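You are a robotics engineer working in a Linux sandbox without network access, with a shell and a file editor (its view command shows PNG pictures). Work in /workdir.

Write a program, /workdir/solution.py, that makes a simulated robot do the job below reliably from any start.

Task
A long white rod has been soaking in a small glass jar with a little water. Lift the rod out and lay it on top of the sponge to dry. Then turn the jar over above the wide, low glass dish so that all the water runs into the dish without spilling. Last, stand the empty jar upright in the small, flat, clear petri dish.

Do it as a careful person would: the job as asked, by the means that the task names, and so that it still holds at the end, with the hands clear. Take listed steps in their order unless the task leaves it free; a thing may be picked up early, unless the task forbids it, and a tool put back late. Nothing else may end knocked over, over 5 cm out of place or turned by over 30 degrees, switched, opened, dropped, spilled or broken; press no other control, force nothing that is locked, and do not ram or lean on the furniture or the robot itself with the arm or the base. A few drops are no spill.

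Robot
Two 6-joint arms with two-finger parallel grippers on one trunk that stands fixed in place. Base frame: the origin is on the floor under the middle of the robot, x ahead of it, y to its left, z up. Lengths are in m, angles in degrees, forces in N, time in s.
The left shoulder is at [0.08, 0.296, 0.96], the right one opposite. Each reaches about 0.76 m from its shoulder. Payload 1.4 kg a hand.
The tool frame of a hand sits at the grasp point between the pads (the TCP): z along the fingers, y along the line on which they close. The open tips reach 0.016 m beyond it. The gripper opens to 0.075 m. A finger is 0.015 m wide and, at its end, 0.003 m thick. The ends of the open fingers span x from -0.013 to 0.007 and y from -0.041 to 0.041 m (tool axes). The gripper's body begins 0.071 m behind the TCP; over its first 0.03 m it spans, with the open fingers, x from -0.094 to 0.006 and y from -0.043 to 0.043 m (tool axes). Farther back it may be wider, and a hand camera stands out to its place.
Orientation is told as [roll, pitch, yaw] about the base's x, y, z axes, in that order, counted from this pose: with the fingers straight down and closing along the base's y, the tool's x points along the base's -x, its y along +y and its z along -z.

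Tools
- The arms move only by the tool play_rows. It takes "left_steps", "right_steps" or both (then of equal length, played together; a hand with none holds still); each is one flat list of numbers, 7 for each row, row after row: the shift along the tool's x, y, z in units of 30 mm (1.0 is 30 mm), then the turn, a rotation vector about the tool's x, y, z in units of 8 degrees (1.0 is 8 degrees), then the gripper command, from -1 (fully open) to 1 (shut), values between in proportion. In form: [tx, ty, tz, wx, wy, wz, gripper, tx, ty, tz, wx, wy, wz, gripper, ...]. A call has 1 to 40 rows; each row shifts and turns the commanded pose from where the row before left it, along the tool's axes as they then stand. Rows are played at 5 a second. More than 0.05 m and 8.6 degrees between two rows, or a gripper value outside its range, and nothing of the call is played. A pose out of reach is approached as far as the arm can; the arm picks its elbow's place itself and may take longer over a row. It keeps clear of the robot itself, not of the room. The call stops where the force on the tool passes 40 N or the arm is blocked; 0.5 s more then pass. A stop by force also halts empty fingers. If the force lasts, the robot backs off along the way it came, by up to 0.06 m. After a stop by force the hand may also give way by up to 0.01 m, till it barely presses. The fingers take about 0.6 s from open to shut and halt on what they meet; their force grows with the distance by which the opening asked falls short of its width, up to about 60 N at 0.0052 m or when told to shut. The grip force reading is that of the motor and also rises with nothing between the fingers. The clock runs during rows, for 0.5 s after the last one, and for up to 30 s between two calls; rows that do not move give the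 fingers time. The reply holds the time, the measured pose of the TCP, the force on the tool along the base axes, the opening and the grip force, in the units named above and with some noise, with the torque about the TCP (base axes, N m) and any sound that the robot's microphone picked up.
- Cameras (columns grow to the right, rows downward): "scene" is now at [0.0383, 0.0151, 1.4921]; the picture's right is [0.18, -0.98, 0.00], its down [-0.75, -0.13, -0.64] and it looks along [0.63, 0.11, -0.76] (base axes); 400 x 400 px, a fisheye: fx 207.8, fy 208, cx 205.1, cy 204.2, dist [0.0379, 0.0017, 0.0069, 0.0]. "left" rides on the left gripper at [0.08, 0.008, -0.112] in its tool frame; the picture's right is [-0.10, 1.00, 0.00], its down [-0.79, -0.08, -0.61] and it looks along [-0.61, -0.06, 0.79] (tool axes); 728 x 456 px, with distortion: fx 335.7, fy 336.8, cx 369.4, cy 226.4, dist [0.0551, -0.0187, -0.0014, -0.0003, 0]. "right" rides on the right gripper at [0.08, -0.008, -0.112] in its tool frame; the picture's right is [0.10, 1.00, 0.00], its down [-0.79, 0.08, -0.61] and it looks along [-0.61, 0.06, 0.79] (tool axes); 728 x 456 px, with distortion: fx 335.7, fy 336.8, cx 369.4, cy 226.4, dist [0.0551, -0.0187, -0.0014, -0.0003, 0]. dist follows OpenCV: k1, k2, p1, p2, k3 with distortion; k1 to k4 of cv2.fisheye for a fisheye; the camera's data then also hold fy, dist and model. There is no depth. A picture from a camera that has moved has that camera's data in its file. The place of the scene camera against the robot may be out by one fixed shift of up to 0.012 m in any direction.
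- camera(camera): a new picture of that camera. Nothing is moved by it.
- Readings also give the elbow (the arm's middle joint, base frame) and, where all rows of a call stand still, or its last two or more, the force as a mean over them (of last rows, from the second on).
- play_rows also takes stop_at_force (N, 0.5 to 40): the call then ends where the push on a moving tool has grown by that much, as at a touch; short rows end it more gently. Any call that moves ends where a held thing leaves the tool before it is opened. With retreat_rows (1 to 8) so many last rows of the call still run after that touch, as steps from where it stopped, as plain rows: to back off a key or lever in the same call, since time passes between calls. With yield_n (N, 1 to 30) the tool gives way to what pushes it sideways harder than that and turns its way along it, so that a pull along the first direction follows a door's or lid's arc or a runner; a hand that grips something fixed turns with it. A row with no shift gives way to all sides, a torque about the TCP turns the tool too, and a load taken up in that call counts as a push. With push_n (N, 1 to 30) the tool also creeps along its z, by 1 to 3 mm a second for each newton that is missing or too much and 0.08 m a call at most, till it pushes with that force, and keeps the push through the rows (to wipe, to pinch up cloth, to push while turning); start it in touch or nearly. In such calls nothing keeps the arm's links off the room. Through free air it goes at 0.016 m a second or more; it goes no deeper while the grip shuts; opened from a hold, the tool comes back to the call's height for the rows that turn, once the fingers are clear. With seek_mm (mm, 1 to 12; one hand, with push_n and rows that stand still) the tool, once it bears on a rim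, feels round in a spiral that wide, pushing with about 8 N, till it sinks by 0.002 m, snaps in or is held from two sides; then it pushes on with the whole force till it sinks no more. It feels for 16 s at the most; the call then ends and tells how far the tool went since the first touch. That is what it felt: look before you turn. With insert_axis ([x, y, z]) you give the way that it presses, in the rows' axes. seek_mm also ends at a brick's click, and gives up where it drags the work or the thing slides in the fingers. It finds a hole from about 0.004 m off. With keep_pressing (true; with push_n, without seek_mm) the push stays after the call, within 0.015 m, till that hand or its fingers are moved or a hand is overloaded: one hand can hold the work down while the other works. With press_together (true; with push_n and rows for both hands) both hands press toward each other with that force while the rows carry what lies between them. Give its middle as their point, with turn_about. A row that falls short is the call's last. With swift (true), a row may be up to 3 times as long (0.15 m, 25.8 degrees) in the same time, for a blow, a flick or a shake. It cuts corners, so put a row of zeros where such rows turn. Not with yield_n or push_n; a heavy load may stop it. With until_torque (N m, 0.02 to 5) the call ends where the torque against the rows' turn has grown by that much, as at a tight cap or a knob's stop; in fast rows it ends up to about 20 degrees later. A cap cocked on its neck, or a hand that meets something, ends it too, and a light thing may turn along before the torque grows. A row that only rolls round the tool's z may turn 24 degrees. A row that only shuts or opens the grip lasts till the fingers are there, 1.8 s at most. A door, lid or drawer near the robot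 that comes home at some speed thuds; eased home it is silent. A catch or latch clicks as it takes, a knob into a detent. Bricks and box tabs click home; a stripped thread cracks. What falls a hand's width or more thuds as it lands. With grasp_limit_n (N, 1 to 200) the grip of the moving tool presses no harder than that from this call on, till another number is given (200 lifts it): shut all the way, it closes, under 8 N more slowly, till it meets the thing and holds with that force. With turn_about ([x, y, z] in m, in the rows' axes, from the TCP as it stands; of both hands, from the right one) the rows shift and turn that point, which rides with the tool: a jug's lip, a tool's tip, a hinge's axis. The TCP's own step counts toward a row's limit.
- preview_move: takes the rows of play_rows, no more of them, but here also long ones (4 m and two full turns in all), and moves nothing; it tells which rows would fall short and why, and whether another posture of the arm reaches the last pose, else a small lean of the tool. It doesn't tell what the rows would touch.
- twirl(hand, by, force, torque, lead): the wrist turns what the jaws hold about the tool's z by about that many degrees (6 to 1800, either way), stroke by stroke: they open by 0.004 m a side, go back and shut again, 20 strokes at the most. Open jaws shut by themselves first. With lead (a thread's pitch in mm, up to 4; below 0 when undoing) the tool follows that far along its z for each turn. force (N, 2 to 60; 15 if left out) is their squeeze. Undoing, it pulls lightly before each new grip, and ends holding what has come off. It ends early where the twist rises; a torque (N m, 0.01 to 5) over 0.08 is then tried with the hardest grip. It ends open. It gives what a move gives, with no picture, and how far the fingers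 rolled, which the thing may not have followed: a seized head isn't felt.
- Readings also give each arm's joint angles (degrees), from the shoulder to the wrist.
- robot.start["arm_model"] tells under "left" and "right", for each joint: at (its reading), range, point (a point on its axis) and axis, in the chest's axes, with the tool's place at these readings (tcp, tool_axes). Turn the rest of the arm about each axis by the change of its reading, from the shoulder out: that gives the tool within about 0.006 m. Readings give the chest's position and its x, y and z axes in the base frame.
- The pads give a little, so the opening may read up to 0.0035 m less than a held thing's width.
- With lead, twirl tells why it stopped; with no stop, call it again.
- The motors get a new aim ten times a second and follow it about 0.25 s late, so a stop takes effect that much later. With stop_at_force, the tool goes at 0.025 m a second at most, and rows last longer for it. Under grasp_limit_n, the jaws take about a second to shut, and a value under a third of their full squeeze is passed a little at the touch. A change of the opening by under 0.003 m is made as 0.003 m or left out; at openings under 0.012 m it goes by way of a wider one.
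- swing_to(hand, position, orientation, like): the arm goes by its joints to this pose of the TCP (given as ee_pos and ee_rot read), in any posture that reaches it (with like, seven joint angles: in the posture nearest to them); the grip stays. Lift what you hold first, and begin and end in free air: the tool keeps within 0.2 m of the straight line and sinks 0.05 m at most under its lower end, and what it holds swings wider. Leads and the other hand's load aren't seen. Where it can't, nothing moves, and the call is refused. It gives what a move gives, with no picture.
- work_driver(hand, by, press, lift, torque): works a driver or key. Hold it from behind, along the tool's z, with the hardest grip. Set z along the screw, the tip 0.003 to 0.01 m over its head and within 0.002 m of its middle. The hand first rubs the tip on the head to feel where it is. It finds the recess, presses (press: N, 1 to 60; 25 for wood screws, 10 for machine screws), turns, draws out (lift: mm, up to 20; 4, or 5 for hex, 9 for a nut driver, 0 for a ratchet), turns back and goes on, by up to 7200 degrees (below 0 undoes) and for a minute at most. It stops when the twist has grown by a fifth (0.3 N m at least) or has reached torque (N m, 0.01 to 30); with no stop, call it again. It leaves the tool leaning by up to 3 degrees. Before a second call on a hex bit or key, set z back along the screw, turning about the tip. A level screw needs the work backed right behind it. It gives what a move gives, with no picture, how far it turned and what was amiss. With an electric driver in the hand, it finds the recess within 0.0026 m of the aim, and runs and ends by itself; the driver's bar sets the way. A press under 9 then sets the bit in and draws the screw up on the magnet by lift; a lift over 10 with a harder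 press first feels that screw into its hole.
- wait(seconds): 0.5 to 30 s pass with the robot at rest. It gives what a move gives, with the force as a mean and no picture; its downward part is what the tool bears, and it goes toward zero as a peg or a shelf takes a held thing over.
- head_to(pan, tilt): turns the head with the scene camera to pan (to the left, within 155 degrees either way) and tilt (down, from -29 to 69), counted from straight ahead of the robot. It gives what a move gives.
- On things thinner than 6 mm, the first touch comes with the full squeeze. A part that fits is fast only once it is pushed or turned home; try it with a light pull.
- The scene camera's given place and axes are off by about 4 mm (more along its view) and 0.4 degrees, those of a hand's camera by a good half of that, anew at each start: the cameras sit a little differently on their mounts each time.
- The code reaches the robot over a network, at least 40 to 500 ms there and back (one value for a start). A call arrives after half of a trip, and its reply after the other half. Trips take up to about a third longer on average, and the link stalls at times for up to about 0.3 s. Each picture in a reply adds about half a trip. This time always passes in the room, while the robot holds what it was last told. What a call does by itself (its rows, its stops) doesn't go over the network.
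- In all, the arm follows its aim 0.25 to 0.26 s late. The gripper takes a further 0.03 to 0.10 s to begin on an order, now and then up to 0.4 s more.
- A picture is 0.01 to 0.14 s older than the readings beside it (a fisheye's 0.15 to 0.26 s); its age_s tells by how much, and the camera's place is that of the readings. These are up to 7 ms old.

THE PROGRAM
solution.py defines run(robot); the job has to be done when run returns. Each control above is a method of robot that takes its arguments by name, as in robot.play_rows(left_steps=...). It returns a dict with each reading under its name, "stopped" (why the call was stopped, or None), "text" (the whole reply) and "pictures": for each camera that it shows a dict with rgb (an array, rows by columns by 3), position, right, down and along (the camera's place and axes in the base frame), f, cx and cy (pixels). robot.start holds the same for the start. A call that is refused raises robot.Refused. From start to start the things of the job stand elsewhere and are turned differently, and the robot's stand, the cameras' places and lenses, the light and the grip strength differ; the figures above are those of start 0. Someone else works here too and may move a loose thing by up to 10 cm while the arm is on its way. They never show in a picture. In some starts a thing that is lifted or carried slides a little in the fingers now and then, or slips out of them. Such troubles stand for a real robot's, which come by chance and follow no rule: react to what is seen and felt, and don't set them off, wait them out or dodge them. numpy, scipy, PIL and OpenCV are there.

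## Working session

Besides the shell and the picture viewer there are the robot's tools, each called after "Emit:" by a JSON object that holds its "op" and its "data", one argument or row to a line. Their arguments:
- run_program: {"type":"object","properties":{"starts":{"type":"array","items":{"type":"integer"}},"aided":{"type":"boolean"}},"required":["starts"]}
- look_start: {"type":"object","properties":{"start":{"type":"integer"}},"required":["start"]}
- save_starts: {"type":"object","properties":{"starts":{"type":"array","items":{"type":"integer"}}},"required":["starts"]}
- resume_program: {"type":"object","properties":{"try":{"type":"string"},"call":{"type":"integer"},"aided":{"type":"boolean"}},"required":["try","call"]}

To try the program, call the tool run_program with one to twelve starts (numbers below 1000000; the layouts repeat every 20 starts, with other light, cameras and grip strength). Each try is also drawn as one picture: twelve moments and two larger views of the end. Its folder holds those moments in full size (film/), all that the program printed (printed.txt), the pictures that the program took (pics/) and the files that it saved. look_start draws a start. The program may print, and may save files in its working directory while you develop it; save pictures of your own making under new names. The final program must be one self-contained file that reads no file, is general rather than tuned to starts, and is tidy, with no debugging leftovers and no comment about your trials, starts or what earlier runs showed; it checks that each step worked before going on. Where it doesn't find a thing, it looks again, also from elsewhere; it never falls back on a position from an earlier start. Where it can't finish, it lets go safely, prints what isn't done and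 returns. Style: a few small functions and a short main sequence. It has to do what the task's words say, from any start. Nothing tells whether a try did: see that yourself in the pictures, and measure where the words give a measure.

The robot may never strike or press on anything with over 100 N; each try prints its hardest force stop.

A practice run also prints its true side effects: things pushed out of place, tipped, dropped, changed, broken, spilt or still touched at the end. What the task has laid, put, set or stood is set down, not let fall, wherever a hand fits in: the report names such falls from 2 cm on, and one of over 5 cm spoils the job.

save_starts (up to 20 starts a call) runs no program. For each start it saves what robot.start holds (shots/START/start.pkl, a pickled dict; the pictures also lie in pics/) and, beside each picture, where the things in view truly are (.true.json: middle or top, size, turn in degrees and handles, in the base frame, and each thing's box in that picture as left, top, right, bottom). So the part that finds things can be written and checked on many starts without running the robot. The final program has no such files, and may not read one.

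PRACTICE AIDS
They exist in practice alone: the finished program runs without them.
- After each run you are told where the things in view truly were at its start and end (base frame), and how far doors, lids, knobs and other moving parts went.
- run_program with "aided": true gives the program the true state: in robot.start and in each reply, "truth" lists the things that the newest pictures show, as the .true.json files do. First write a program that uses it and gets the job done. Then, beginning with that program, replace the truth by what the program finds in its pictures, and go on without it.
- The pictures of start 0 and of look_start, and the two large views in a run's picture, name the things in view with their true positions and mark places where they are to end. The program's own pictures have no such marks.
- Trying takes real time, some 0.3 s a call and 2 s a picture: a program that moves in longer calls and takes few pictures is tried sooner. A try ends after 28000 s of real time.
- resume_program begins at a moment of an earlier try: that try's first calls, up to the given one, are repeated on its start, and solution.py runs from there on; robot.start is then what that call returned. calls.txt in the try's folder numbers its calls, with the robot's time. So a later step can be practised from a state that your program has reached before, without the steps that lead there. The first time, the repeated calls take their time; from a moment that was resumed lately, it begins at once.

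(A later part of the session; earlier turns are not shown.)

```bash
cd /workdir/dev; cat p4_arm.py
```

```text
# ---------------------------------------------------------------- the arm

NOTHING = np.zeros((0, 4))


def hand_balls(gap):
    """Balls (x, y, z, radius) in tool axes that cover the gripper and its camera."""
    balls = [(-0.044, 0, -0.125, 0.036), (-0.044, 0, -0.166, 0.038), (0.09, 0, -0.125, 0.02), (0.04, 0, -0.125, 0.012)]
    for side in (-1, 1):
        y = gap / 2
        balls += [(-0.002, side * (y + 0.002), 0.006, 0.01), (-0.008, side * (y + 0.004), -0.022, 0.017),
                  (-0.002, side * (y + 0.008), -0.056, 0.017), (-0.04, side * (y + 0.008), -0.06, 0.017),
                  (-0.015, side * 0.025, -0.087, 0.025), (-0.072, side * 0.025, -0.087, 0.025)]
    return np.array(balls)


def cargo_balls(name, hold):
    """Balls in tool axes that outline the rod or the jar in that hold."""
    if name == "rod":
        points, radius = vec(np.linspace(-ROD_HALF, ROD_HALF, 11), 0.0, 0.0), ROD_R
    else:
        ring = JAR_R * level(np.arange(12) * np.pi / 6)
        points, radius = np.vstack([ring, ring + JAR_H * UP]), 0.0
    return np.c_[(points - hold[0]) @ hold[1], [radius] * len(points)]


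def clearance(centres, radii, posts):
    """For each row of balls, their least gap to any of the upright cylinders."""
    posts = np.array(posts)
    aside = np.linalg.norm(centres[..., None, :2] - posts[:, :2], axis=-1) - posts[:, 2]
    above = centres[..., None, 2] - TABLE - posts[:, 3]
    gaps = np.hypot(np.maximum(aside, 0), np.maximum(above, 0)) + np.minimum(np.maximum(aside, above), 0)
    return (gaps.min(-1) - radii).min(-1)


def sag(side, q):
    """How far each joint gives way under one newton of load."""
    pos = tool_pose(side, q)[0]
    levers = [((pos - point) * level(q[..., 0])).sum(-1) for point in arm_points(side, q)[:3]]
    return vec(0, *levers, 0, 0) / STIFFNESS


class Arm:
    """Moves one arm to true poses, allowing for its error and for its soft joints."""

    def __init__(self, robot, world, side):
        self.robot, self.world, self.side = robot, world, side
        self.note(robot.start)
        self.aim = self.goal = self.home = self.last_viewed = self.q
        self.trim, self.load, self.opening = np.zeros(6), 0.0, OPEN
        self.holding = self.hold = self.first_gap = None

    def note(self, reply):
        axes = Rotation.from_euler("xyz", reply[self.side + "_ee_rot"], degrees=True).as_matrix() @ FINGERS_DOWN
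        self.q = joints(self.side, np.array(reply[self.side + "_ee_pos"]), axes)
        self.gap = reply[self.side + "_finger_gap"]

    def zeroing(self, errors):
        """The shift by which the tool's place is read right in the home posture, whatever the joints' errors."""
        return tool_pose(self.side, self.home)[0] - tool_pose(self.side, self.home + errors)[0]

    def pose(self, q, errors=None):
        """Where the tool truly is when the joints read q."""
        errors = self.world[self.side] if errors is None else errors
        pos, axes = tool_pose(self.side, q + errors)
        return pos + self.zeroing(errors), axes

    def readings(self, poses):
        """What the joints read when the tool truly is at these poses."""
        errors = self.world[self.side]
        shift = self.zeroing(errors)
        return np.array([joints(self.side, pos - shift, axes) for pos, axes in poses]) - errors

    def toward(self, point):
        return bearing(point[:2] - ARM_BASE[self.side][:2])

    def reaches(self, *poses, margin=2 * DEG):
        """Whether the joints stay that far from their ends in these poses."""
        q = self.readings(poses)
        q = np.vstack([q, q + self.world[self.side] * [0, 0, 0, 1, 1, 1]])
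        return min((q - JOINT_LOW).min(), (JOINT_HIGH - q).min()) > margin

    def cargo(self):
        """Balls for what is held; the jar may slide down until the fingers are at its rim."""
        if self.holding == "jar":
            return np.vstack([cargo_balls("jar", raised(self.hold, slide)) for slide in (0, JAR_H - self.hold[0][2])])
        return cargo_balls("rod", self.hold) if self.holding else NOTHING

    def balls(self, readings, gap, cargo):
        """Centres, for each row of readings, and radii of balls that cover forearm, hand and cargo."""
        (pos, axes), (_, elbow, hinge, _) = self.pose(readings), arm_points(self.side, readings)
        hand = np.vstack([hand_balls(gap), cargo])
        centres = pos[:, None] + hand[:, :3] @ axes.transpose(0, 2, 1)
        return np.concatenate([centres, stroke(hinge, elbow, 6)], 1), np.r_[hand[:, 3], [0.045] * 6]

    def room(self, poses, posts, gap, cargo=NOTHING):
        return clearance(*self.balls(self.readings(poses), gap, cargo), posts).min()

    def play(self, path, load=None):
        """Follow a path of joint readings, one a row, while the load changes to a new value."""
        loads = np.linspace(self.load, self.load if load is None else load, len(path))
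        path, loads = np.vstack([path] + [path[-1]] * 4), np.r_[loads, [loads[-1]] * 4]
        lead = np.clip(2 * (path - np.vstack([self.q, self.q, path[:-2]])), -FRICTION, FRICTION)
        aims = path + lead + self.trim - loads[:, None] * sag(self.side, path)
        aims = np.clip(aims, JOINT_LOW - 2 * DEG, JOINT_HIGH + DEG)
        pos, axes = tool_pose(self.side, np.vstack([self.aim, aims]))
        shifts = np.einsum("nji,nj->ni", axes[:-1], np.diff(pos, axis=0)) / 0.03
        turns = Rotation.from_matrix(axes[:-1].transpose(0, 2, 1) @ axes[1:]).as_rotvec(degrees=True) / 8
        rows = np.c_[shifts, turns, [1 - 2 * self.opening / OPEN] * len(path)]
        for part in np.array_split(np.arange(len(rows)), -(-len(rows) // 40)):
            reply = self.robot.play_rows(**{self.side + "_steps": rows[part].ravel().tolist()})
            self.note(reply)
            self.aim, self.goal, self.load = aims[part[-1]], path[part[-1]], loads[part[-1]]
            self.mind(reply["stopped"] or ("out of reach" if "out of reach" in reply["text"] else ""), len(part))

    def mind(self, stop, last_row):
        """React to a call that was stopped, or in which the held thing was lost."""
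        if self.holding and self.gap < {"rod": ROD_R / 2, "jar": 1.75 * JAR_R}[self.holding]:
            stop, self.holding, self.load = "the %s slipped out" % self.holding, None, 0.0
        if self.load and "blocked" in stop and "row %d " % last_row in stop:
            self.renew_aim()  # at full stretch the sag under a load is taken for a block
        elif stop:
            self.goal, self.trim = within_limits(self.q), np.zeros(6)
            self.aim = self.goal - self.load * sag(self.side, self.goal)
            self.renew_aim()
            raise Trouble("the %s arm stopped: %s" % (self.side, stop))

    def renew_aim(self):
        """After a stop the commanded pose isn't known; set it anew."""
        pos, axes = tool_pose(self.side, self.aim)
        angles = Rotation.from_matrix(axes @ FINGERS_DOWN).as_euler("xyz", degrees=True)
        self.note(self.robot.swing_to(hand=self.side, position=pos.tolist(), orientation=angles.tolist()))

    def timed(self, knots, speed=0.15, spin=30 * DEG):
        """A path through joint readings that eases in and out."""
        knots = np.vstack([self.goal, within_limits(np.array(knots))])
        fine = np.vstack([np.linspace(a, b, 10, endpoint=False) for a, b in zip(knots, knots[1:])] + [knots[-1]])
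        pos, axes = tool_pose(self.side, fine)
        angles = Rotation.from_matrix(axes[:-1].transpose(0, 2, 1) @ axes[1:]).magnitude()
        lengths = np.linalg.norm(np.diff(pos, axis=0), axis=1)
        times = np.r_[0, np.cumsum(np.maximum(lengths / speed, angles / spin) + 1e-6)]
        steps = np.r_[0.3, 0.7, np.ones(int(times[-1] * 5)), 0.7, 0.3]
        ticks = np.cumsum(steps) / steps.sum() * times[-1]
        return np.array([np.interp(ticks, times, column) for column in fine.T]).T

    def move(self, *poses, load=None, **pace):
        self.play(self.timed(self.readings(poses), **pace), load)

    def travel(self, pose, **pace):
        """Go to a pose, rising as far as it takes to keep clear of the things on the way."""
        def cost(path):
            gaps = clearance(*self.balls(path, self.gap, self.cargo()), self.world.posts())
            return (np.maximum(0.035 - gaps, 0) ** 2).sum() + 1e-5 * len(path)
        end, rises = self.readings([pose])[0], np.outer([0, 6, 12, 18, 26], [0, -DEG, 0, DEG, 0, 0])
        self.play(min((self.timed([self.goal + a, end + b, end], **pace) for a in rises for b in rises), key=cost))

    def settle(self, within=0.0015):
        """Correct the aim until the tool is where it was last sent."""
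        for _ in range(4):
            pos, axes = tool_pose(self.side, np.array([self.goal, self.q]))
            twist = Rotation.from_matrix(axes[0].T @ axes[1]).magnitude()
            if np.linalg.norm((pos[0] - pos[1]) * [1, 1, 0.5]) < within and twist < max(1.2 * DEG, 8 * within):
                break
            self.trim = np.clip(self.trim + 0.5 * (self.goal - self.q), -2 * DEG, 2 * DEG)
            self.play([self.goal])

    def reach(self, pose, within=0.0015, speed=0.05):
        """Go straight to a pose near by and settle there."""
        self.move(*line(self.pose(self.goal), pose), speed=speed)
        self.settle(within)

    def bear(self, load):
        """Take up or give off a load without moving."""
        if load != self.load:
            self.play([self.goal] * 6, load)

    def open(self, opening=OPEN):
        self.holding = None
        if opening != self.opening:
            self.opening = opening
            self.play([self.goal])

    def grasp(self, name, hold, width):
        self.open(0.0)
        need(-0.006 < self.gap - width < 0.002, "the fingers missed the " + name)
        self.holding, self.hold, self.first_gap = name, hold, self.gap
        self.world.known -= set(ROD_PLACES) if name == "rod" else {name}

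    def view(self):
        """A picture of the hand's camera; the arm's error may have changed with its posture."""
        drift = 0.15 * DEG + 0.01 * np.linalg.norm(self.q - self.last_viewed)
        self.world.loosen(self.side, drift * np.array([0.5, 0.6, 0.8, 1, 1, 1]))
        self.last_viewed = self.q
        picture = self.robot.camera(camera=self.side)["pictures"][self.side]
        view = View(self.side, picture, partial(self.pose, self.q))
        if self.holding == "rod":
            (pos, axes), balls = tool_pose(self.side, self.q), self.cargo()
            view.hide(pos + np.linspace(balls[0, :3], balls[-1, :3], 60) @ axes.T, 1.8 * ROD_R)
        return view
```

```bash
cd /workdir/dev; cat p1_geo.py p2_vis.py p3_world.py
```

```text
"""Lay the rod on the sponge, empty the jar into the wide dish, stand the jar in the petri dish.

The arm's readings are some degrees off, so every picture is matched against the known
shapes of the things; a Kalman filter learns their places and the arm's error together.
Lengths are in m; angles are in radians unless a name or a docstring says degrees.
"""
import itertools
from collections import namedtuple
from functools import partial

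import cv2
import numpy as np
from scipy.ndimage import map_coordinates
from scipy.optimize import least_squares
from scipy.spatial.transform import Rotation

DEG = np.pi / 180
UP = np.array([0.0, 0.0, 1.0])

TABLE = 0.88
JAR_R, JAR_H, JAR_FLOOR, WALL = 0.033, 0.110, 0.008, 0.003
DISH_R, DISH_H, DISH_FLOOR = 0.100, 0.085, 0.004
PETRI_R, PETRI_H, PETRI_FLOOR = 0.044, 0.014, 0.004
SPONGE_HALF, SPONGE_H, SCOURER = np.array([0.046, 0.031]), 0.032, 0.007
ROD_R, ROD_HALF, ROD_LEAN = 0.004, 0.100, 26 * DEG
FULL_JAR, EMPTY_JAR = 2.3, 1.9  # weights in N

ARM_BASE = {"left": np.array([0.06, 0.3, 0.96]), "right": np.array([0.06, -0.3, 0.96])}
SHOULDER, UPPER_ARM, FOREARM, FOREARM_BEND, WRIST = 0.02, 0.264, 0.2522, 13.76 * DEG, 0.074
WRIST_TO_TCP = np.array([0.044, 0.0, 0.1663])
JOINT_LOW = np.array([-140, -85, 28, -83, -83, -117]) * DEG  # the arm gives way if told to straighten its elbow
JOINT_HIGH = np.array([140, 115, 170, 83, 83, 117]) * DEG
STIFFNESS = np.array([80.0, 75.0, 75.0, 9.5, 9.5, 9.5])
FRICTION = np.array([0.1, 0.7, 0.45, 0.55, 0.25, 0.2]) * DEG
OPEN = 0.075
FINGERS_DOWN = np.diag([-1.0, 1.0, -1.0])


class Trouble(Exception):
    """A step didn't work."""


class Impasse(Trouble):
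    """A step can't be done by this arm or with this hold."""


def need(condition, complaint, kind=Trouble):
    if not condition:
        raise kind(complaint)


# ---------------------------------------------------------------- geometry
# A pose is the place and the axes of the TCP; a hold is such a pose in a held thing's own frame.

def vec(*parts):
    """Stack broadcastable components along a new last axis."""
    return np.stack(np.broadcast_arrays(*parts), -1)


def unit(v):
    return v / (np.linalg.norm(v, axis=-1, keepdims=True) + 1e-12)


def level(azimuth):
    return vec(np.cos(azimuth), np.sin(azimuth), 0.0)


def bearing(v):
    return np.arctan2(v[..., 1], v[..., 0])


def at(xy, height=0.0):
    """The point at that height above a place on the table."""
    return vec(xy[..., 0], xy[..., 1], TABLE + height)


def turn(rotvec):
    return Rotation.from_rotvec(rotvec).as_matrix()


def facing(azimuth, pitch, roll=0.0):
    """Tool axes with the fingers toward azimuth, pitched down from level, then rolled."""
    return Rotation.from_euler("ZYZ", vec(azimuth, pitch + np.pi / 2, roll)).as_matrix()


def placed(point, frame, hold):
    """The pose for a hold on a thing that is at that point with those axes."""
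    return point + frame @ hold[0], frame @ hold[1]


def raised(pose, height):
    return pose[0] + height * UP, pose[1]


def backed(pose, distance):
    return pose[0] - distance * pose[1][:, 2], pose[1]


def nudged(pose, errors):
    """The pose shifted by the first three errors and turned by the last three."""
    return pose[0] + errors[..., :3], turn(errors[..., 3:]) @ pose[1]


def line(start, end, count=4):
    """Poses along the straight way from one pose to another."""
    twist = Rotation.from_matrix(end[1] @ start[1].T).as_rotvec()
    return [(start[0] + t * (end[0] - start[0]), turn(t * twist) @ start[1]) for t in np.linspace(0, 1, count + 1)[1:]]


def arm_points(side, q):
    """Shoulder, elbow, wrist hinge and wrist centre for joint angles q."""
    out = level(q[..., 0])
    fore = q[..., 1] + q[..., 2] - np.pi / 2
    points = [ARM_BASE[side] + SHOULDER * out]
    for length, pitch in ((UPPER_ARM, q[..., 1] - np.pi / 2), (FOREARM, fore - FOREARM_BEND),
                          (WRIST, fore + q[..., 3])):
        points.append(points[-1] + length * (np.cos(pitch)[..., None] * out - np.sin(pitch)[..., None] * UP))
    return points


def tool_pose(side, q):
    """Place and axes of the TCP for joint angles q."""
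    axes = facing(q[..., 0], q[..., 1:4].sum(-1) - np.pi / 2)
    axes = axes @ Rotation.from_euler("XZ", vec(-q[..., 4], q[..., 5])).as_matrix()
    return arm_points(side, q)[-1] + axes @ WRIST_TO_TCP, axes


def joints(side, pos, axes):
    """Joint angles for a pose of the TCP; the arm is stretched where the pose is too far."""
    wrist = pos - axes @ WRIST_TO_TCP - ARM_BASE[side]
    azimuth, fingers = bearing(wrist), axes[:, 2]
    out, across = level(azimuth), level(azimuth + np.pi / 2)
    pitch = np.arctan2(-fingers[2], fingers @ out)
    ahead, above = wrist @ out - SHOULDER - WRIST * np.cos(pitch), wrist[2] + WRIST * np.sin(pitch)
    span = np.hypot(ahead, above)
    inner = [np.arccos(np.clip((a * a + span * span - b * b) / (2 * a * span), -1, 1))
             for a, b in ((UPPER_ARM, FOREARM), (FOREARM, UPPER_ARM))]
    shoulder = np.pi / 2 - np.arctan2(above, ahead) - inner[0]
    elbow = inner[0] + inner[1] + FOREARM_BEND
    unrolled = facing(azimuth, pitch)[:, 0]
    roll = np.arctan2(axes[:, 0] @ np.cross(fingers, unrolled), axes[:, 0] @ unrolled)
    return np.array([azimuth, shoulder, elbow, pitch + np.pi / 2 - shoulder - elbow,
                     np.arcsin(np.clip(fingers @ across, -1, 1)), roll])


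def within_limits(q):
    """Joint angles that the arm can take; it falls short of too far a pose without sinking."""
    lack = np.maximum(JOINT_LOW[2] - q[..., 2:3], 0)
    return np.clip(q + lack * [0, -0.5, 1, -0.5, 0, 0], JOINT_LOW, JOINT_HIGH)


# ---------------------------------------------------------------- outlines
# An outline function maps many guesses of a thing's place (one a row) and the eye to curves.
# Each curve runs so that its darker side, or the rod, is on its left, and names its kind of edge.

SHADE, GREEN, TINT, LINE, FAT_LINE, EITHER, WHITE = range(7)


def arc(centre, radius, start, end, count):
    angles = np.linspace(start, end, count, axis=-1)
    return centre[:, None] + radius * level(angles)


def stroke(start, end, count):
    return np.linspace(start, end, count, axis=1)


def flanks(foot, eye, radius, low, high):
    """Both sides of an upright cylinder between two heights."""
    near = bearing(eye - foot)
    half = np.arccos(radius / np.maximum(np.linalg.norm((eye - foot)[:, :2], axis=1), 1.01 * radius))
    right, left = foot + radius * level(near + half), foot + radius * level(near - half)
    return [(stroke(right + low * UP, right + high * UP, 15), SHADE),
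            (stroke(left + high * UP, left + low * UP, 15), SHADE)]


def glass_outline(foot, eye, radius, height, floor, kind):
    """Both sides of an upright glass, the front of its floor and both halves of its rim."""
    top, near = foot + height * UP, bearing(eye - foot)
    return flanks(foot, eye, radius, 0.012, 0.96 * height) + [
        (arc(foot + floor * UP, radius - WALL, near - 1.1, near + 1.1, 13), kind),
        (arc(top, radius - 0.001, near + 2.0, near + 2 * np.pi - 2.0, 11), kind),
        (arc(top, radius - WALL, near + 1.0, near - 1.0, 13), kind)]


def jar_outline(place, eye):
    return glass_outline(at(place, place[:, 2]), eye, JAR_R, JAR_H, JAR_FLOOR, SHADE)


def held_jar_outline(height, place, eye):
    """The jar below fingers that hold it at that height; from so near, its wall and floor have two edges each."""
    near, span = bearing(eye - at(place)), (max(height - 0.062, 0.012), height - 0.004)
    return (flanks(at(place), eye, JAR_R, *span) + flanks(at(place), eye, JAR_R - WALL, *span)
            + [(arc(at(place, z), JAR_R - WALL, near - 1.1, near + 1.1, 13), SHADE) for z in (0.0, JAR_FLOOR)])


def dish_outline(place, eye):
    return glass_outline(at(place), eye, DISH_R, DISH_H, DISH_FLOOR, TINT)


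def petri_outline(place, eye):
    start = np.zeros(len(place))
    return [(arc(at(place, PETRI_H), PETRI_R - 0.0008, start, start + 2 * np.pi, 49), LINE)]


def sponge_outline(place, eye):
    """The green layer: its upper edge on the far sides, its lower edge on the near ones."""
    curves = []
    for quarter in range(4):
        out, along = (level(place[:, 2] + k * np.pi / 2) for k in (quarter, quarter + 1))
        middle = at(place, SPONGE_H) + SPONGE_HALF[quarter % 2] * out
        middle[:, 2] -= SCOURER * (((eye - middle) * out).sum(-1) > 0)
        half = (SPONGE_HALF[1 - quarter % 2] - 0.008) * along
        curves.append((stroke(middle - half, middle + half, 11), GREEN))
    return curves


def rod_axis(name, place):
    """The rod's middle and its direction (upward, if it leans) from its entry in the World."""
    if name == "rod on table":
        return at(place, ROD_R), level(place[..., 2])
    if name == "rod on sponge":
        return at(place[..., :2] + place[..., 2:4], SPONGE_H + ROD_R), level(place[..., 4])
    out, lean = level(place[..., 2]), place[..., 3:]
    along = np.sin(lean) * out + np.cos(lean) * UP
    on_rim = at(place, JAR_H) + (JAR_R - WALL - ROD_R / np.cos(lean)) * out
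    return on_rim + (ROD_HALF - (JAR_H - JAR_FLOOR - 0.002) / np.cos(lean)) * along, along


def rod_outline(name, place, eye):
    """The rod's flanks and free ends; in the jar, its end tells a lean toward the eye from one away."""
    middle, along = rod_axis(name, place)
    flank, half = ROD_R * unit(np.cross(along, eye - middle)), ROD_HALF * along
    ends = [1] if name == "rod in jar" else [1, -1]
    start, end = middle - (0.5 if name == "rod in jar" else 0.96) * half, middle + 0.96 * half
    return [(stroke(start + flank, end + flank, 18), EITHER), (stroke(end - flank, start - flank, 18), EITHER)] + [
        (stroke(middle + k * (half + flank / 2), middle + k * (half - flank / 2), 8 // len(ends)), EITHER) for k in ends]


# ---------------------------------------------------------------- pictures

class View:
    """A picture, prepared for matching outlines against it.

    carrier maps rows of six errors to the true poses of the head or the hand that took it."""

    def __init__(self, name, picture, carrier):
        self.name, self.lens, self.carrier = name, picture, carrier
        self.eye, self.axes = np.array(picture["position"]), np.array([picture[k] for k in ("right", "down", "along")]).T
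        pos, axes = carrier(np.zeros(6))
        self.mount = (self.eye - pos) @ axes, axes.T @ self.axes
        rgb = cv2.GaussianBlur(picture["rgb"].astype(np.float32), (0, 0), 0.8) + 10
        rgb /= np.percentile(rgb, 90, axis=(0, 1)).astype(np.float32)
        shade, square = np.log(rgb.mean(2)), np.ones((3, 3), np.uint8)
        solid = np.uint8((shade < -1.0) | (rgb.min(2) < 0.75 * rgb.max(2)))
        clear, white = (np.where(spread(solid, square), np.nan, 1.0) for spread in (cv2.dilate, cv2.erode))
        fine, blue = (layer - cv2.GaussianBlur(layer, (0, 0), 6) for layer in (shade, np.log(rgb[..., 2])))
        self.layers = {SHADE: clear * fine / 0.016, TINT: clear * blue / 0.012,
                       GREEN: -np.clip(np.log(rgb[..., 1] / rgb[..., 0]), -0.1, 0.25) / 0.1,
                       LINE: clear * shade / 0.015, FAT_LINE: clear * cv2.erode(shade, square, iterations=3) / 0.03,
                       EITHER: shade / 0.05, WHITE: white * shade / 0.05}

    def pixels(self, points):
        """Pixels of points given in the camera's own axes."""
        x, y, z = np.moveaxis(points, -1, 0)
        k = self.lens["dist"]
        if self.lens["model"] == "fisheye":
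            r = np.hypot(x, y) + 1e-9
            angle = np.arctan2(r, z)
            scale = angle * np.polyval([k[3], k[2], k[1], k[0], 1], angle ** 2) / r
            u, v = x * scale, y * scale
        else:
            x, y = x / np.maximum(z, 1e-3), y / np.maximum(z, 1e-3)
            r2 = np.minimum(x * x + y * y, 2.5)
            scale = np.polyval([k[4], k[1], k[0], 1], r2) + 2 * (k[2] * y + k[3] * x) * (r2 < 2.5)
            u, v = x * scale + k[3] * r2, y * scale + k[2] * r2
        return vec(self.lens["f"] * u + self.lens["cx"], self.lens["fy"] * v + self.lens["cy"])

    def hide(self, centres, radii):
        """Leave out what lies behind these balls."""
        points = (centres - self.eye) @ self.axes
        for (u, v), radius in zip(self.pixels(points), self.lens["f"] * radii / np.linalg.norm(points, axis=1)):
            for layer in self.layers.values():
                cv2.circle(layer, (int(u), int(v)), int(radius), np.nan, -1)

    def trace(self, outline, guesses):
        """Pixels, normals toward the brighter side and kinds along an outline, for rows of
        guesses that hold the six errors of the camera's carrier and then the thing's place."""
        eye, axes = placed(*self.carrier(guesses[:, :6]), self.mount)
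        spots, normals, kinds = [], [], []
        for points, kind in outline(guesses[:, 6:], eye):
            uv = self.pixels((points - eye[:, None]) @ axes)
            step = np.gradient(uv, axis=1)
            spots.append(uv)
            normals.append(unit(vec(-step[..., 1], step[..., 0])))
            kinds += [kind] * uv.shape[1]
        return np.concatenate(spots, 1), np.concatenate(normals, 1), np.array(kinds)

    def contrast(self, spots, normals, kinds, reach):
        """How strongly the picture shows the expected edge at each spot; nan outside it."""
        out = np.empty(spots.shape[:-1])
        for kind in set(kinds):
            def sample(layer, shift):
                uv = spots[:, kinds == kind] + shift * normals[:, kinds == kind]
                return map_coordinates(self.layers[layer], [uv[..., 1], uv[..., 0]], order=1, cval=np.nan)
            if kind == LINE:
                layer, step = (FAT_LINE, 2.5 * reach) if reach > 2 else (LINE, reach)
                edge = np.minimum(sample(layer, step), sample(layer, -step)) - sample(layer, 0)
            elif kind == EITHER:
                edge = abs(sample(EITHER, reach) - sample(WHITE, -reach))
            else:
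                edge = sample(kind, reach) - sample(kind, -reach)
            out[:, kinds == kind] = edge
        return out

    def share(self, outline, guess):
        """How much of an outline lies in the picture."""
        spots = self.trace(outline, guess[None])[0][0]
        return ((spots > 0) & (spots < self.lens["rgb"].shape[1::-1])).all(1).mean()

    def match(self, outline, guesses, reach, shown):
        """From -1 to 1: how well the picture bears out each guess, of which that share must be in view."""
        scores = []
        for part in np.array_split(guesses, len(guesses) // 2000 + 1):
            spots, normals, kinds = self.trace(outline, part)
            across = self.contrast(spots, normals, kinds, reach)
            along = np.nan_to_num(self.contrast(spots, normals[..., ::-1] * [-1, 1], kinds, reach))
            fit = across * abs(across) / (across ** 2 + np.where(kinds == LINE, 0, 4) * along ** 2 + 0.5)
            scores.append(np.nansum(fit, 1) / np.maximum(np.isfinite(fit).sum(1), shown * len(kinds)))
        return np.concatenate(scores)


def search(view, outline, mean, cov, spread=0.0, count=2000, shown=0.85):
    """The best of many random guesses, bred over some rounds, and how well it matches."""
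    random = np.random.default_rng(0)
    spread = np.r_[np.zeros(6), spread + 0 * mean[6:]]
    weight = np.linalg.inv(cov + np.diag(spread ** 2))
    guesses = random.multivariate_normal(mean, cov, count) + random.uniform(-1, 1, (count, len(mean))) * spread
    jitter = 0.3 * cov + np.diag(spread ** 2) * 8 / count ** (2 / max(np.count_nonzero(spread), 2))
    for keep, reach in ((60, 3.0), (20, 2.5), (8, 2.0), (4, 1.5), (1, 1.5)):
        surprise = np.einsum("ij,jk,ik->i", guesses - mean, weight, guesses - mean)
        scores = view.match(outline, guesses, reach, shown) - 0.003 * surprise
        best = guesses[np.argsort(-scores)[:keep]]
        offspring = np.repeat(best, 1500 // keep, 0)
        guesses = np.vstack([best, offspring + random.multivariate_normal(0 * mean, jitter, len(offspring))])
        jitter = jitter * 0.4
    return best[0], scores.max()


def refine(view, outline, guess, mean, cov):
    """Fit an outline to the nearest edges, held by a prior; the fit and its covariance."""
    root = np.linalg.cholesky(cov)
    z = np.linalg.solve(root, guess - mean)
    for window in (4.0, 3.0, 2.0):
        spots, normals, kinds = view.trace(outline, (mean + root @ z)[None])
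        shifts = np.arange(-window, window + 0.1, 0.25)
        line = spots + shifts[:, None, None] * normals
        contrast = np.nan_to_num(view.contrast(line, np.broadcast_to(normals, line.shape), kinds, 1.2))
        peak = (contrast * np.exp(-0.5 * (shifts[:, None] / window) ** 2)).argmax(0)
        edges = spots[0] + shifts[peak, None] * normals[0]
        trust = np.tanh(np.maximum(contrast.max(0), 0) / 2) * (abs(shifts[peak]) < window)

        def misfit(z):
            gaps = ((view.trace(outline, (mean + root @ z)[None])[0][0] - edges) * normals[0]).sum(-1)
            return np.r_[trust * gaps / (1 + (gaps / window * 3) ** 2) ** 0.35, z]
        fit = least_squares(misfit, z, diff_step=1e-4, max_nfev=8)
        z = fit.x
    return mean + root @ z, root @ np.linalg.inv(fit.jac.T @ fit.jac) @ root.T


# ---------------------------------------------------------------- what is known

SLOTS = {"scene": range(0, 6), "left": range(6, 12), "right": range(12, 18),
         "sponge": [18, 19, 20], "rod on sponge": [18, 19, 21, 22, 23],  # x, y, then azimuth or offset and azimuth
         "jar": [24, 25, 26], "rod in jar": [24, 25, 27, 28],  # x, y, then height or azimuth and lean
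         "dish": [29, 30], "petri dish": [31, 32], "rod on table": [33, 34, 35]}
ROD_PLACES = ("rod in jar", "rod on sponge", "rod on table")
# A match is enough if there is no better one round about; a convincing one counts by itself.
# spread is how far to search round the believed place, doubt how well such a search tells the place.
Thing = namedtuple("Thing", "outline enough convincing spread doubt")
THINGS = {"sponge": Thing(sponge_outline, 0.45, 0.52, [0.12, 0.12, 1.6], [0.02, 0.02, 0.2]),
          "dish": Thing(dish_outline, 0.5, 0.6, [0.12, 0.12], [0.02, 0.02]),
          "jar": Thing(jar_outline, 0.33, 0.5, [0.12, 0.12, 0], [0.02, 0.02, 0]),
          "petri dish": Thing(petri_outline, 0.25, 0.32, [0.12, 0.12], [0.02, 0.02])}
THINGS.update({name: Thing(partial(rod_outline, name), *rest) for name, *rest in [
    ("rod in jar", 0.45, 0.63, [0, 0, 3.2, 0], [0, 0, 0.3, 0.02]),
    ("rod on sponge", 0.55, 0.66, [0, 0, 0.03, 0.03, 1.6], [0, 0, 0.01, 0.01, 0.1]),
    ("rod on table", 0.55, 0.7, [0.12, 0.12, 1.6], [0.02, 0.02, 0.2])]})
WORKPLACE, WORKPLACE_HALF = np.array([0.6, 0.0]), np.array([0.25, 0.42])


class World:
    """Kalman filter over the errors of the head and the arms, and the places of the things."""

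    def __init__(self):
        self.mean, self.cov = np.zeros(36), np.eye(36) * 1e-6
        self.set("scene", 0, np.diag([0.008] * 3 + [0.4 * DEG] * 3) ** 2)
        for side in ARM_BASE:
            self.set(side, np.radians([0, 0.8, -0.2, 1.5, 0, 0]), np.diag(np.radians([0.6, 0.6, 0.6, 2.7, 1.8, 2.4])) ** 2)
        self["rod in jar"] = 0, 0, 0, ROD_LEAN
        self.known, self.jar_is_full = set(), True

    def __getitem__(self, name):
        return self.mean[SLOTS[name]]

    def __setitem__(self, name, value):
        self.mean[SLOTS[name]] = value

    def set(self, name, value, cov):
        """Start afresh on those parts of an entry for which cov gives a spread."""
        fresh = np.diag(cov) > 0
        slots = np.array(SLOTS[name])[fresh]
        self.mean[slots] = np.broadcast_to(value, fresh.shape)[fresh]
        self.cov[slots], self.cov[:, slots] = 0, 0
        self.cov[np.ix_(slots, slots)] = cov[np.ix_(fresh, fresh)]

    def put(self, name, place, doubt=1.0):
        """Take a thing to be about there."""
        self.set(name, place, np.diag(doubt * np.array(THINGS[name].doubt)) ** 2)
        self.known.add(name)

    def loosen(self, name, sigma):
        self.cov[SLOTS[name], SLOTS[name]] += np.square(sigma)

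    def is_near(self, name, place, doubt=0.5):
        return name in self.known and (abs(self[name] - place) < doubt * np.maximum(THINGS[name].doubt, 0.02)).all()

    def belief(self, view, name):
        slots = [*SLOTS[view.name], *SLOTS[name]]
        return slots, self.mean[slots], self.cov[np.ix_(slots, slots)]

    def learn(self, view, name, guess):
        slots, mean, cov = self.belief(view, name)
        fit, fit_cov = refine(view, THINGS[name].outline, guess, mean, cov)
        gain = self.cov[:, slots] @ np.linalg.inv(cov)
        self.mean += gain @ (fit - mean)
        self.cov += gain @ (fit_cov - cov) @ gain.T

    def is_in_view(self, view, name):
        return view.share(THINGS[name].outline, self.belief(view, name)[1]) > 0.35

    def locate(self, view, name, roam=False, shown=0.7):
        """Whether a picture shows a thing where it was believed to be. With roam it is also sought round
        that place, or all over if it has none. The head's coarse pictures only count for things that moved."""
        thing, coarse = THINGS[name], view.name == "scene"
        _, mean, cov = self.belief(view, name)
        guess, score = search(view, thing.outline, mean, cov, shown=shown) if name in self.known else (mean, -1)
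        if roam:
            spread, count = thing.spread, 10000
            if name not in self.known and name not in ROD_PLACES:
                mean[6:8], spread, count = WORKPLACE, [*WORKPLACE_HALF, *spread[2:]], 40000
            elsewhere, better = search(view, thing.outline, mean, cov, spread, count)
            if better > max(score + 0.06, thing.convincing):
                agrees = self.is_near(name, elsewhere[6:], 1.25 if coarse else 0.5)
                if not (coarse and agrees):
                    self.put(name, elsewhere[6:])
                    self.learn(view, name, elsewhere)
                    self.loosen(name, 0.3 * coarse * np.array(thing.doubt))
                return agrees
        is_there = score >= (thing.enough if roam else thing.convincing)
        if is_there and not coarse:
            self.learn(view, name, guess)
        return is_there

    def posts(self, *but):
        """The known things, but for these, and the table as upright cylinders (x, y, radius, height)."""
        sizes = {"jar": (JAR_R, JAR_H), "dish": (DISH_R + 0.005, DISH_H), "petri dish": (PETRI_R, PETRI_H),
                 "sponge": (0.052, SPONGE_H)}
        posts = [(0, 0, 9, 0)]
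        for name in self.known.difference(but):
            if name in ROD_PLACES:
                posts += rod_posts(*rod_axis(name, self[name]))
            else:
                posts.append((*self[name][:2], *sizes[name]))
        return posts


def rod_posts(middle, along):
    return [(x, y, 0.01, z - TABLE + ROD_R) for x, y, z in middle + np.linspace(-0.95, 0.95, 11)[:, None] * ROD_HALF * along]
```

```bash
cd /workdir/dev; cat dbg.py v.sh zz.py ed.py tl.py; ls ../runs | tail -20
```

```text
# ======================= practice logging (not part of the final program)
import pickle as _pickle, traceback as _tb, sys as _sys
_run = run
_OUT = open('dbg.txt', 'w')
def _p(*a): print(*a, file=_OUT, flush=True)
_LOG = []
np.set_printoptions(precision=3, suppress=True, linewidth=170)
_NM = {'sponge': 'sponge', 'jar': 'rod jar', 'dish': 'crystallising dish', 'petri dish': 'petri dish', 'rod on table': 'white stirring rod'}
_W = []; _S = []; _A = []; _SC = []
def _stack():
    f = _sys._getframe(2); st = []
    while f and f.f_code.co_name != 'run': st.append(f.f_code.co_name); f = f.f_back
    return st
class _Spy:
    def __init__(s, robot):
        s.r = robot; s.start = robot.start; s.Refused = robot.Refused; s.T = {}; s.n = 0; s.clock = 0; s.note(robot.start); s.last = None
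    def note(s, r):
        s.clock = r.get('clock', s.clock)
        for t in r.get('truth', []):
            old = s.T.get(t['name'])
            if old and (np.abs(np.subtract(old['centre'], t['centre'])).max() > 0.0015 or abs((old.get('tilt') or 0) - (t.get('tilt') or 0)) > 1):
                _p('    ~', s.n, t['name'][-8:], t['centre'], 'tilt', t.get('tilt'))
            elif old: continue
            s.T[t['name']] = t
        for l in r['text'].split('\n'):
            if not l.startswith(('clock', 'left_', 'right_', 'chest', 'head pan', 'right joints allow', 'left joints allow', 'taken', 'stops so far')): _p('    !', s.n, l[:200])
    def __getattr__(s, name):
        def call(**k):
            st = _stack()
            top = [f for f in st[::-1] if f not in ('achieve', 'play', 'move', 'call', 'mind', '_s', 'view', '<listcomp>', 'settle', 'reach', 'open', 'travel', 'scan', 'look', 'gauge_jar', '_g', 'survey', 'bear', 'grasp', 'renew_aim', 'confirm')]
            if top != s.last: _p('==', s.n + 1, s.clock, '>'.join(top)); s.last = top
            if _FAULT: k = _FAULT(s, name, k, st) or k
            r = getattr(s.r, name)(**k); s.n += 1; s.note(r)
            _LOG.append(dict(n=s.n, name=name, args=k, reply=r, stack=st, mean=_W[0].mean.copy(), cov=_W[0].cov.copy(), known=set(_W[0].known), holds={a.side: (a.holding, a.hold) for a in _A}))
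            return r
        return call
_init = World.__init__
def _i(self): _init(self); _W[:] = [self]
World.__init__ = _i
_ainit = Arm.__init__
def _ai(self, *a): _ainit(self, *a); _A.append(self)
Arm.__init__ = _ai
_search = search
def search(*a, **k):
    r = _search(*a, **k); _SC.append(round(float(r[1]), 2)); return r
_locate = World.locate
def _l(self, view, name, *a, **k):
    _SC.clear(); before = self[name].copy()
    ok = _locate(self, view, name, *a, **k)
    t = _S[0].T.get(_NM.get(name))
    _p('  loc', _S[0].n, view.name, name, 'OK' if ok else '--' if (before == self[name]).all() else 'JUMP', _SC, self[name], ((self[name][:2] - t['centre'][:2]) * 1000).round() if t else '')
    return ok
World.locate = _l
_gauge = gauge_jar
def gauge_jar(arm, *a):
    _SC.clear(); r = _gauge(arm, *a); pos, axes = arm.pose(arm.q); fr = axes @ arm.hold[1].T; c = pos - fr @ arm.hold[0] + .055 * fr[:, 2]
    _p('  gauge', _S[0].n, _SC, r, 'hold', (arm.hold[0] * 1000).round(1), 'pitch %.1f roll %.1f' % (np.degrees(-np.arcsin(arm.hold[1][2, 2])), np.degrees(np.arcsin(arm.hold[1][2, 1]))), 'jar at', c, 'tilt %.1f' % np.degrees(np.arccos(fr[2, 2])))
    return r
_settle = Arm.settle
def _s(self, within=0.0015):
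    n = _S[0].n; _settle(self, within)
    pos = tool_pose(self.side, np.array([self.goal, self.q]))[0]
    _p('  settle', n, _S[0].n - n, 'left', ((pos[1] - pos[0]) * 1000).round(1), 'q', np.degrees(self.q).round())
Arm.settle = _s
_lower = lower
def lower(arm, point, frame, height):
    n = len(_LOG); z = []; mv = arm.move
    def m(pose, **k):
        mv(pose, **k); z.append(((arm.pose(arm.q)[0] - pose[0]) @ frame * 1000).round(1)[[0, 2]].tolist())
    arm.move = m
    try: r = _lower(arm, point, frame, height)
    finally: del arm.move
    _p('  lower', n, r, z, 'hold z %.1f' % (arm.hold[0][2] * 1000))
    return r
_tinit = Trouble.__init__
def _t(self, *a): Exception.__init__(self, *a); _p('TROUBLE', _S[0].n, *a); print('trouble at', _S[0].n, *a)
Trouble.__init__ = _t
_FAULT = None
def run(robot):
    spy = _Spy(robot); _S[:] = [spy]
    try: _run(spy)
    except Exception: _tb.print_exc(file=_OUT); print(_tb.format_exc()[-300:])
    _pickle.dump((robot.start, _LOG), open('log.pkl', 'wb'))
    _OUT.flush()
# usage: v.sh run from to [pattern of loc lines to keep]
awk -v a=$2 -v b=$3 '{n=0; for(i=1;i<=3;i++) if($i ~ /^[0-9]+$/){n=$i;break}; if(n>=a && n<=b) print}' /workdir/runs/$1/dbg.txt | awk -v p="${4:-NOTHING}" '!/^  loc/ || $0 ~ p' | sed 's/put_jar_in_petri_dish/PUT/; s/jar_is_in_petri_dish/IS_IN/; s/  */ /g' | cut -c1-140
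"""true minus believed jar centre while held (mm), with gap and joints"""
import sys
from ds import *
np.set_printoptions(precision=0,suppress=True,linewidth=170)
for d in sys.argv[1:]:
    last=None;print(d[8:])
    for r in records(d,True):
        for side in ('left','right'):
            h=r['holds'][side]
            if h[0]!='jar' or r['name']!='play_rows' or not any(t['name']=='rod jar' for t in r['reply'].get('truth',[])): continue
            st=[s for s in r['stack'] if s in('take_jar','pour','let_go','stand_jar','hover','land','set_down','find')][::-1]
            w=world(r);pos,axes=carrier(r,side)(w[side]);fr=axes@h[1][1].T;c=pos-fr@h[1][0]+.055*fr[:,2]
            if st==last and 'pour' not in st: continue
            last=st
            print('  ',r['n'],side[0],'>'.join(st),(np.array(r['T']['jar']['centre'])-c)*1000,'tilt %s/%.0f'%(r['T']['jar'].get('tilt'),np.degrees(np.arccos(fr[2,2]))),'gap %.1f'%(r['gap'][side]*1000),'q',np.degrees(r['qs'][side][1:]),'e',np.degrees(w[side][1:4].sum()).round(1))
def sub(f, a, b, n=1):
    s = open(f).read(); assert s.count(a) >= 1, (f, a); assert n is None or s.count(a) == n, (f, a, s.count(a)); open(f, 'w').write(s.replace(a, b))
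def between(f, a, b, new):
    s = open(f).read(); i = s.index(a); j = s.index(b, i) if b else len(s); open(f, 'w').write(s[:i] + new + s[j:])
import sys,re
for d in sys.argv[1:]:
    st='';last='';out=[]
    for l in open(d+'/dbg.txt'):
        if l.startswith('=='): st=l.split()[-1]
        m=re.match(r'\s+~ (\d+)\s+rod jar (\[.*\]) tilt (\S+)',l)
        if m: last=m[3]
        m=re.match(r'\s+gauge (\d+) \[(.*?)\].*hold (\[.*?\]) pitch (\S+) roll (\S+)',l)
        if m: out.append('%s%s:%s z%s p%s r%s T%s'%(st.split('>')[-1][:4],m[1],m[2],m[3].split()[-1][:-1] or m[3].split()[-2],m[4],m[5],last))
        if st.endswith('set_down') and l.startswith('=='): out.append('set T'+last)
    print(d[8:],' | '.join(out))
031_start2
031_start3
031_start5
031_start8
032_start17
032_start2
032_start22
032_start23
032_start26
032_start3
033_start3
034_start3
035_start3
036_start2
037_start17
037_start2
037_start22
037_start23
037_start26
037_start3
```

```bash
cd /workdir/runs; for d in 037_*; do echo $d; grep -E "^  lower" $d/dbg.txt | cut -c1-220; done; cd ../dev; sh v.sh 037_start2 150 260 "right petri" | tail -70
```

```text
037_start17
  lower 85 True [[0.8, 2.1], [0.2, -4.4], [0.2, 1.8], [1.3, -0.2], [1.1, -5.8], [0.8, -1.6]] hold z 63.2
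  lower 99 True [[-0.3, -6.7], [0.6, -2.4], [0.9, -3.0]] hold z 64.8
037_start2
  lower 77 True [[0.0, -5.0], [0.0, -7.0], [0.6, -5.2], [1.0, -4.6], [-0.1, -6.6], [0.6, -5.6]] hold z 62.7
  lower 87 True [[0.4, -1.1], [0.7, -0.9], [0.0, 2.8]] hold z 64.3
  lower 133 True [[0.6, -1.6], [-0.5, 1.4], [-2.2, -2.2]] hold z 94.7
  lower 148 False [[-1.0, 8.9]] hold z 115.2
  lower 159 True [[-4.0, -1.0], [-8.6, 0.5], [-10.6, -1.4]] hold z 115.2
037_start22
  lower 77 True [[-1.2, -6.3], [-0.1, -10.0], [0.1, -3.9], [-0.6, -10.4], [0.4, -9.1], [2.8, -1.4]] hold z 62.7
  lower 85 False [[-0.1, 1.0], [0.2, 3.6], [3.7, 10.2]] hold z 83.4
  lower 115 True [[-0.4, -8.3], [-0.1, -3.2], [0.3, 3.2]] hold z 88.3
  lower 128 False [[2.9, 2.3], [0.8, 7.6], [1.7, 13.1]] hold z 103.4
  lower 140 True [[-2.5, -0.3], [-6.1, 2.9], [-7.8, 2.3]] hold z 103.4
037_start23
  lower 82 True [[-1.5, -10.4], [-0.5, -11.7], [-0.7, -11.1], [-1.7, -11.8], [-0.9, -11.8], [-1.9, -8.5]] hold z 62.8
  lower 91 True [[-2.1, -9.5], [0.2, -5.6], [2.8, 0.0]] hold z 64.6
  lower 133 True [[0.1, 3.0], [-1.6, -0.7], [-0.8, 1.4]] hold z 88.3
  lower 142 True [[-0.3, 1.9], [-0.8, 1.2], [-0.3, 1.4]] hold z 88.3
037_start26
  lower 98 True [[0.7, 3.2], [0.7, 5.1], [0.6, 5.3], [0.6, 4.8], [0.9, 4.9], [0.3, 5.8]] hold z 62.5
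  lower 111 True [[2.3, 6.5], [0.8, 5.0], [2.0, 5.0]] hold z 64.4
037_start3
  lower 82 True [[-0.9, 0.3], [-1.1, 1.1], [-0.9, -8.3], [-0.8, -2.7], [-0.5, -2.0], [-0.4, 2.4]] hold z 62.8
  lower 93 True [[0.5, -6.9], [2.0, -4.8], [0.7, 0.4]] hold z 64.4
  lower 136 True [[-0.3, 3.1], [0.2, 3.7]] hold z 94.3
  lower 144 True [[0.2, 3.1], [0.8, 2.5], [0.1, 2.7]] hold z 94.3
== 150 407.5 PUT>stand_jar
 ~ 150 rod jar [0.682, -0.107, 0.974] tilt 3
 ~ 150 tri dish [0.706, -0.115, 0.887] tilt 0
 ~ 151 rod jar [0.684, -0.106, 0.987] tilt 1
 settle 150 1 left [-0.1 -1.6 0.8] q [ 24. 56. 31. 30. -31. 13.]
 ~ 153 rod jar [0.707, -0.117, 0.958] tilt 1
 settle 153 0 left [-0.4 1.1 -0.3] q [ 22. 62. 26. 29. -29. 12.]
== 155 416.9 PUT>stand_jar>land
 gauge 155 [0.56] None hold [ 2.9 1.2 115.2] pitch 23.2 roll 0.1 jar at [ 0.713 -0.115 0.956] tilt 0.2
 ~ 156 rod jar [0.71, -0.117, 0.957] tilt 1
 ~ 157 rod jar [0.708, -0.118, 0.959] tilt 1
 ~ 158 rod jar [0.709, -0.118, 0.946] tilt 2
 ~ 159 rod jar [0.707, -0.119, 0.953] tilt 2
 settle 156 3 left [-1.1 -0.6 -0.6] q [ 21. 62. 27. 28. -29. 12.]
== 160 426.8 PUT>stand_jar>land>lower>lower>m
 ~ 160 rod jar [0.711, -0.118, 0.949] tilt 1
 ~ 161 rod jar [0.713, -0.117, 0.947] tilt 1
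 ~ 162 rod jar [0.718, -0.115, 0.941] tilt 0
 ~ 162 tri dish [0.711, -0.115, 0.887] tilt 0
 lower 159 True [[-4.0, -1.0], [-8.6, 0.5], [-10.6, -1.4]] hold z 115.2
== 163 434.2 PUT>stand_jar>set_down
 ~ 163 rod jar [0.715, -0.116, 0.944] tilt 1
 ~ 164 rod jar [0.715, -0.116, 0.939] tilt 1
 ~ 165 rod jar [0.713, -0.117, 0.939] tilt 0
== 167 444.9 IS_IN>find>spot><genexpr>
 loc 169 right petri dish JUMP [-0.31, 0.51] [ 0.719 -0.113] [8. 2.]
 loc 172 right petri dish OK [0.52, 0.49] [ 0.717 -0.113] [6. 2.]
 loc 175 right petri dish OK [0.53] [ 0.718 -0.113] [7. 2.]
== 176 464.0 rod_is_drying>find_rod>spot><genexpr>
 loc 178 right petri dish OK [0.38] [ 0.717 -0.113] [6. 2.]
== 179 471.8 park
```

```bash
cd /workdir/dev; sh v.sh 037_start2 120 150 "petri|right" | tail -70; grep -n "tri dish \[" ../runs/037_start2/dbg.txt | head -3;  grep "loc.*petri" ../runs/037_start2/dbg.txt | head -30
```

```text
 loc 120 right jar OK [0.79] [ 0.719 -0.013 0. ] [8. 1.]
 settle 121 1 left [-0.6 0.9 1.4] q [24. 45. 67. -4. 0. -1.]
 settle 122 0 left [-0.6 0.9 1.4] q [24. 45. 67. -4. 0. -1.]
 loc 123 right jar OK [0.58] [ 0.719 -0.013 0. ] [8. 1.]
 settle 124 1 left [-0.1 0.5 2.3] q [24. 46. 65. -4. -0. -1.]
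 settle 126 0 left [-0.2 0.6 1.1] q [24. 61. 42. 5. -0. -1.]
 ~ 127 rod jar [0.711, -0.017, 0.935] tilt 0
 ~ 128 rod jar [0.713, -0.016, 0.935] tilt 0
 ~ 129 rod jar [0.705, -0.02, 0.983] tilt 1
== 130 362.0 PUT>stand_jar>find>spot><genexpr>
 ~ 130 rod jar [0.492, -0.172, 1.077] tilt 31
 loc 132 right sponge -- [0.28] [ 0.591 -0.146 -0.747] [ 8. -0.]
 loc 132 right dish OK [0.7] [0.589 0.157] [6. 1.]
 loc 132 right petri dish OK [0.71, 0.71] [ 0.735 -0.108] [7. 0.]
== 133 366.2 PUT>stand_jar>hover
 ~ 133 rod jar [0.727, -0.119, 0.968] tilt 3
 settle 133 0 left [ 1.1 -0.5 0.9] q [ 21. 63. 27. 22. -29. 9.]
== 134 374.8 PUT>stand_jar>hover>lower>lower>m
 ~ 134 rod jar [0.729, -0.118, 0.961] tilt 3
 ~ 135 rod jar [0.73, -0.117, 0.959] tilt 3
 ~ 136 rod jar [0.731, -0.116, 0.951] tilt 3
 lower 133 True [[0.6, -1.6], [-0.5, 1.4], [-2.2, -2.2]] hold z 94.7
== 137 382.4 PUT>stand_jar
 ~ 137 rod jar [0.688, -0.106, 0.961] tilt 2
 ~ 137 tri dish [0.725, -0.11, 0.887] tilt 0
 ~ 138 rod jar [0.689, -0.105, 0.965] tilt 2
 ~ 139 rod jar [0.688, -0.105, 0.968] tilt 2
 settle 137 2 left [ 0.5 0.5 -1.9] q [ 24. 49. 53. 11. -32. 11.]
 ~ 141 rod jar [0.729, -0.112, 0.949] tilt 3
 settle 141 0 left [-1.1 1.1 4.9] q [ 22. 64. 28. 20. -30. 10.]
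== 143 393.3 PUT>stand_jar>land
 gauge 143 [0.59] None hold [ 3. 1.1 94.7] pitch 23.2 roll 0.1 jar at [ 0.734 -0.109 0.968] tilt 4.4
 ~ 144 rod jar [0.714, -0.114, 0.948] tilt 0
 ~ 144 tri dish [0.719, -0.111, 0.887] tilt 0
 ~ 145 rod jar [0.716, -0.114, 0.942] tilt 0
 ~ 145 tri dish [0.721, -0.111, 0.887] tilt 0
 ~ 146 rod jar [0.716, -0.115, 0.939] tilt 1
 ~ 147 rod jar [0.718, -0.115, 0.939] tilt 0
 ~ 147 tri dish [0.723, -0.111, 0.887] tilt 0
 ~ 148 rod jar [0.714, -0.116, 0.941] tilt 1
 ~ 148 tri dish [0.719, -0.112, 0.887] tilt 0
 settle 144 4 left [-1.2 -0.5 3.6] q [ 21. 63. 27. 26. -29. 12.]
== 149 405.1 PUT>stand_jar>land>lower>lower>m
 ~ 149 rod jar [0.72, -0.115, 0.941] tilt 0
 ~ 149 tri dish [0.726, -0.111, 0.887] tilt 0
 lower 148 False [[-1.0, 8.9]] hold z 115.2
== 150 407.5 PUT>stand_jar
 ~ 150 rod jar [0.682, -0.107, 0.974] tilt 3
 ~ 150 tri dish [0.706, -0.115, 0.887] tilt 0
 settle 150 1 left [-0.1 -1.6 0.8] q [ 24. 56. 31. 30. -31. 13.]
241:    ~ 137 tri dish [0.725, -0.11, 0.887] tilt 0
250:    ~ 144 tri dish [0.719, -0.111, 0.887] tilt 0
252:    ~ 145 tri dish [0.721, -0.111, 0.887] tilt 0
  loc 8 right petri dish JUMP [0.67] [ 0.736 -0.103] [8. 5.]
  loc 11 right petri dish OK [0.63, 0.62] [ 0.738 -0.107] [10.  1.]
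  loc 14 right petri dish OK [0.67] [ 0.737 -0.107] [9. 1.]
  loc 17 right petri dish OK [0.65] [ 0.736 -0.108] [ 8. -0.]
  loc 20 right petri dish OK [0.7] [ 0.736 -0.108] [ 8. -0.]
  loc 23 right petri dish OK [0.64] [ 0.737 -0.108] [9. 0.]
  loc 39 right petri dish OK [0.63] [ 0.737 -0.108] [ 9. -0.]
  loc 54 right petri dish OK [0.43] [ 0.735 -0.109] [ 7. -1.]
  loc 57 right petri dish OK [0.73] [ 0.735 -0.109] [ 7. -1.]
  loc 60 right petri dish OK [0.64] [ 0.735 -0.109] [ 7. -1.]
  loc 62 right petri dish OK [0.63] [ 0.736 -0.109] [ 8. -1.]
  loc 97 right petri dish OK [0.73, 0.73] [ 0.735 -0.108] [7. 0.]
  loc 100 right petri dish OK [0.7] [ 0.735 -0.108] [7. 0.]
  loc 103 right petri dish OK [0.67] [ 0.735 -0.108] [7. 0.]
  loc 106 right petri dish OK [0.47] [ 0.735 -0.108] [7. 0.]
  loc 109 right petri dish OK [0.63] [ 0.735 -0.108] [7. 0.]
  loc 112 right petri dish OK [0.66, 0.66] [ 0.735 -0.107] [7. 1.]
  loc 115 right petri dish OK [0.68] [ 0.735 -0.107] [7. 1.]
  loc 118 right petri dish OK [0.7] [ 0.735 -0.107] [7. 1.]
  loc 132 right petri dish OK [0.71, 0.71] [ 0.735 -0.108] [7. 0.]
  loc 169 right petri dish JUMP [-0.31, 0.51] [ 0.719 -0.113] [8. 2.]
  loc 172 right petri dish OK [0.52, 0.49] [ 0.717 -0.113] [6. 2.]
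  loc 175 right petri dish OK [0.53] [ 0.718 -0.113] [7. 2.]
  loc 178 right petri dish OK [0.38] [ 0.717 -0.113] [6. 2.]
```

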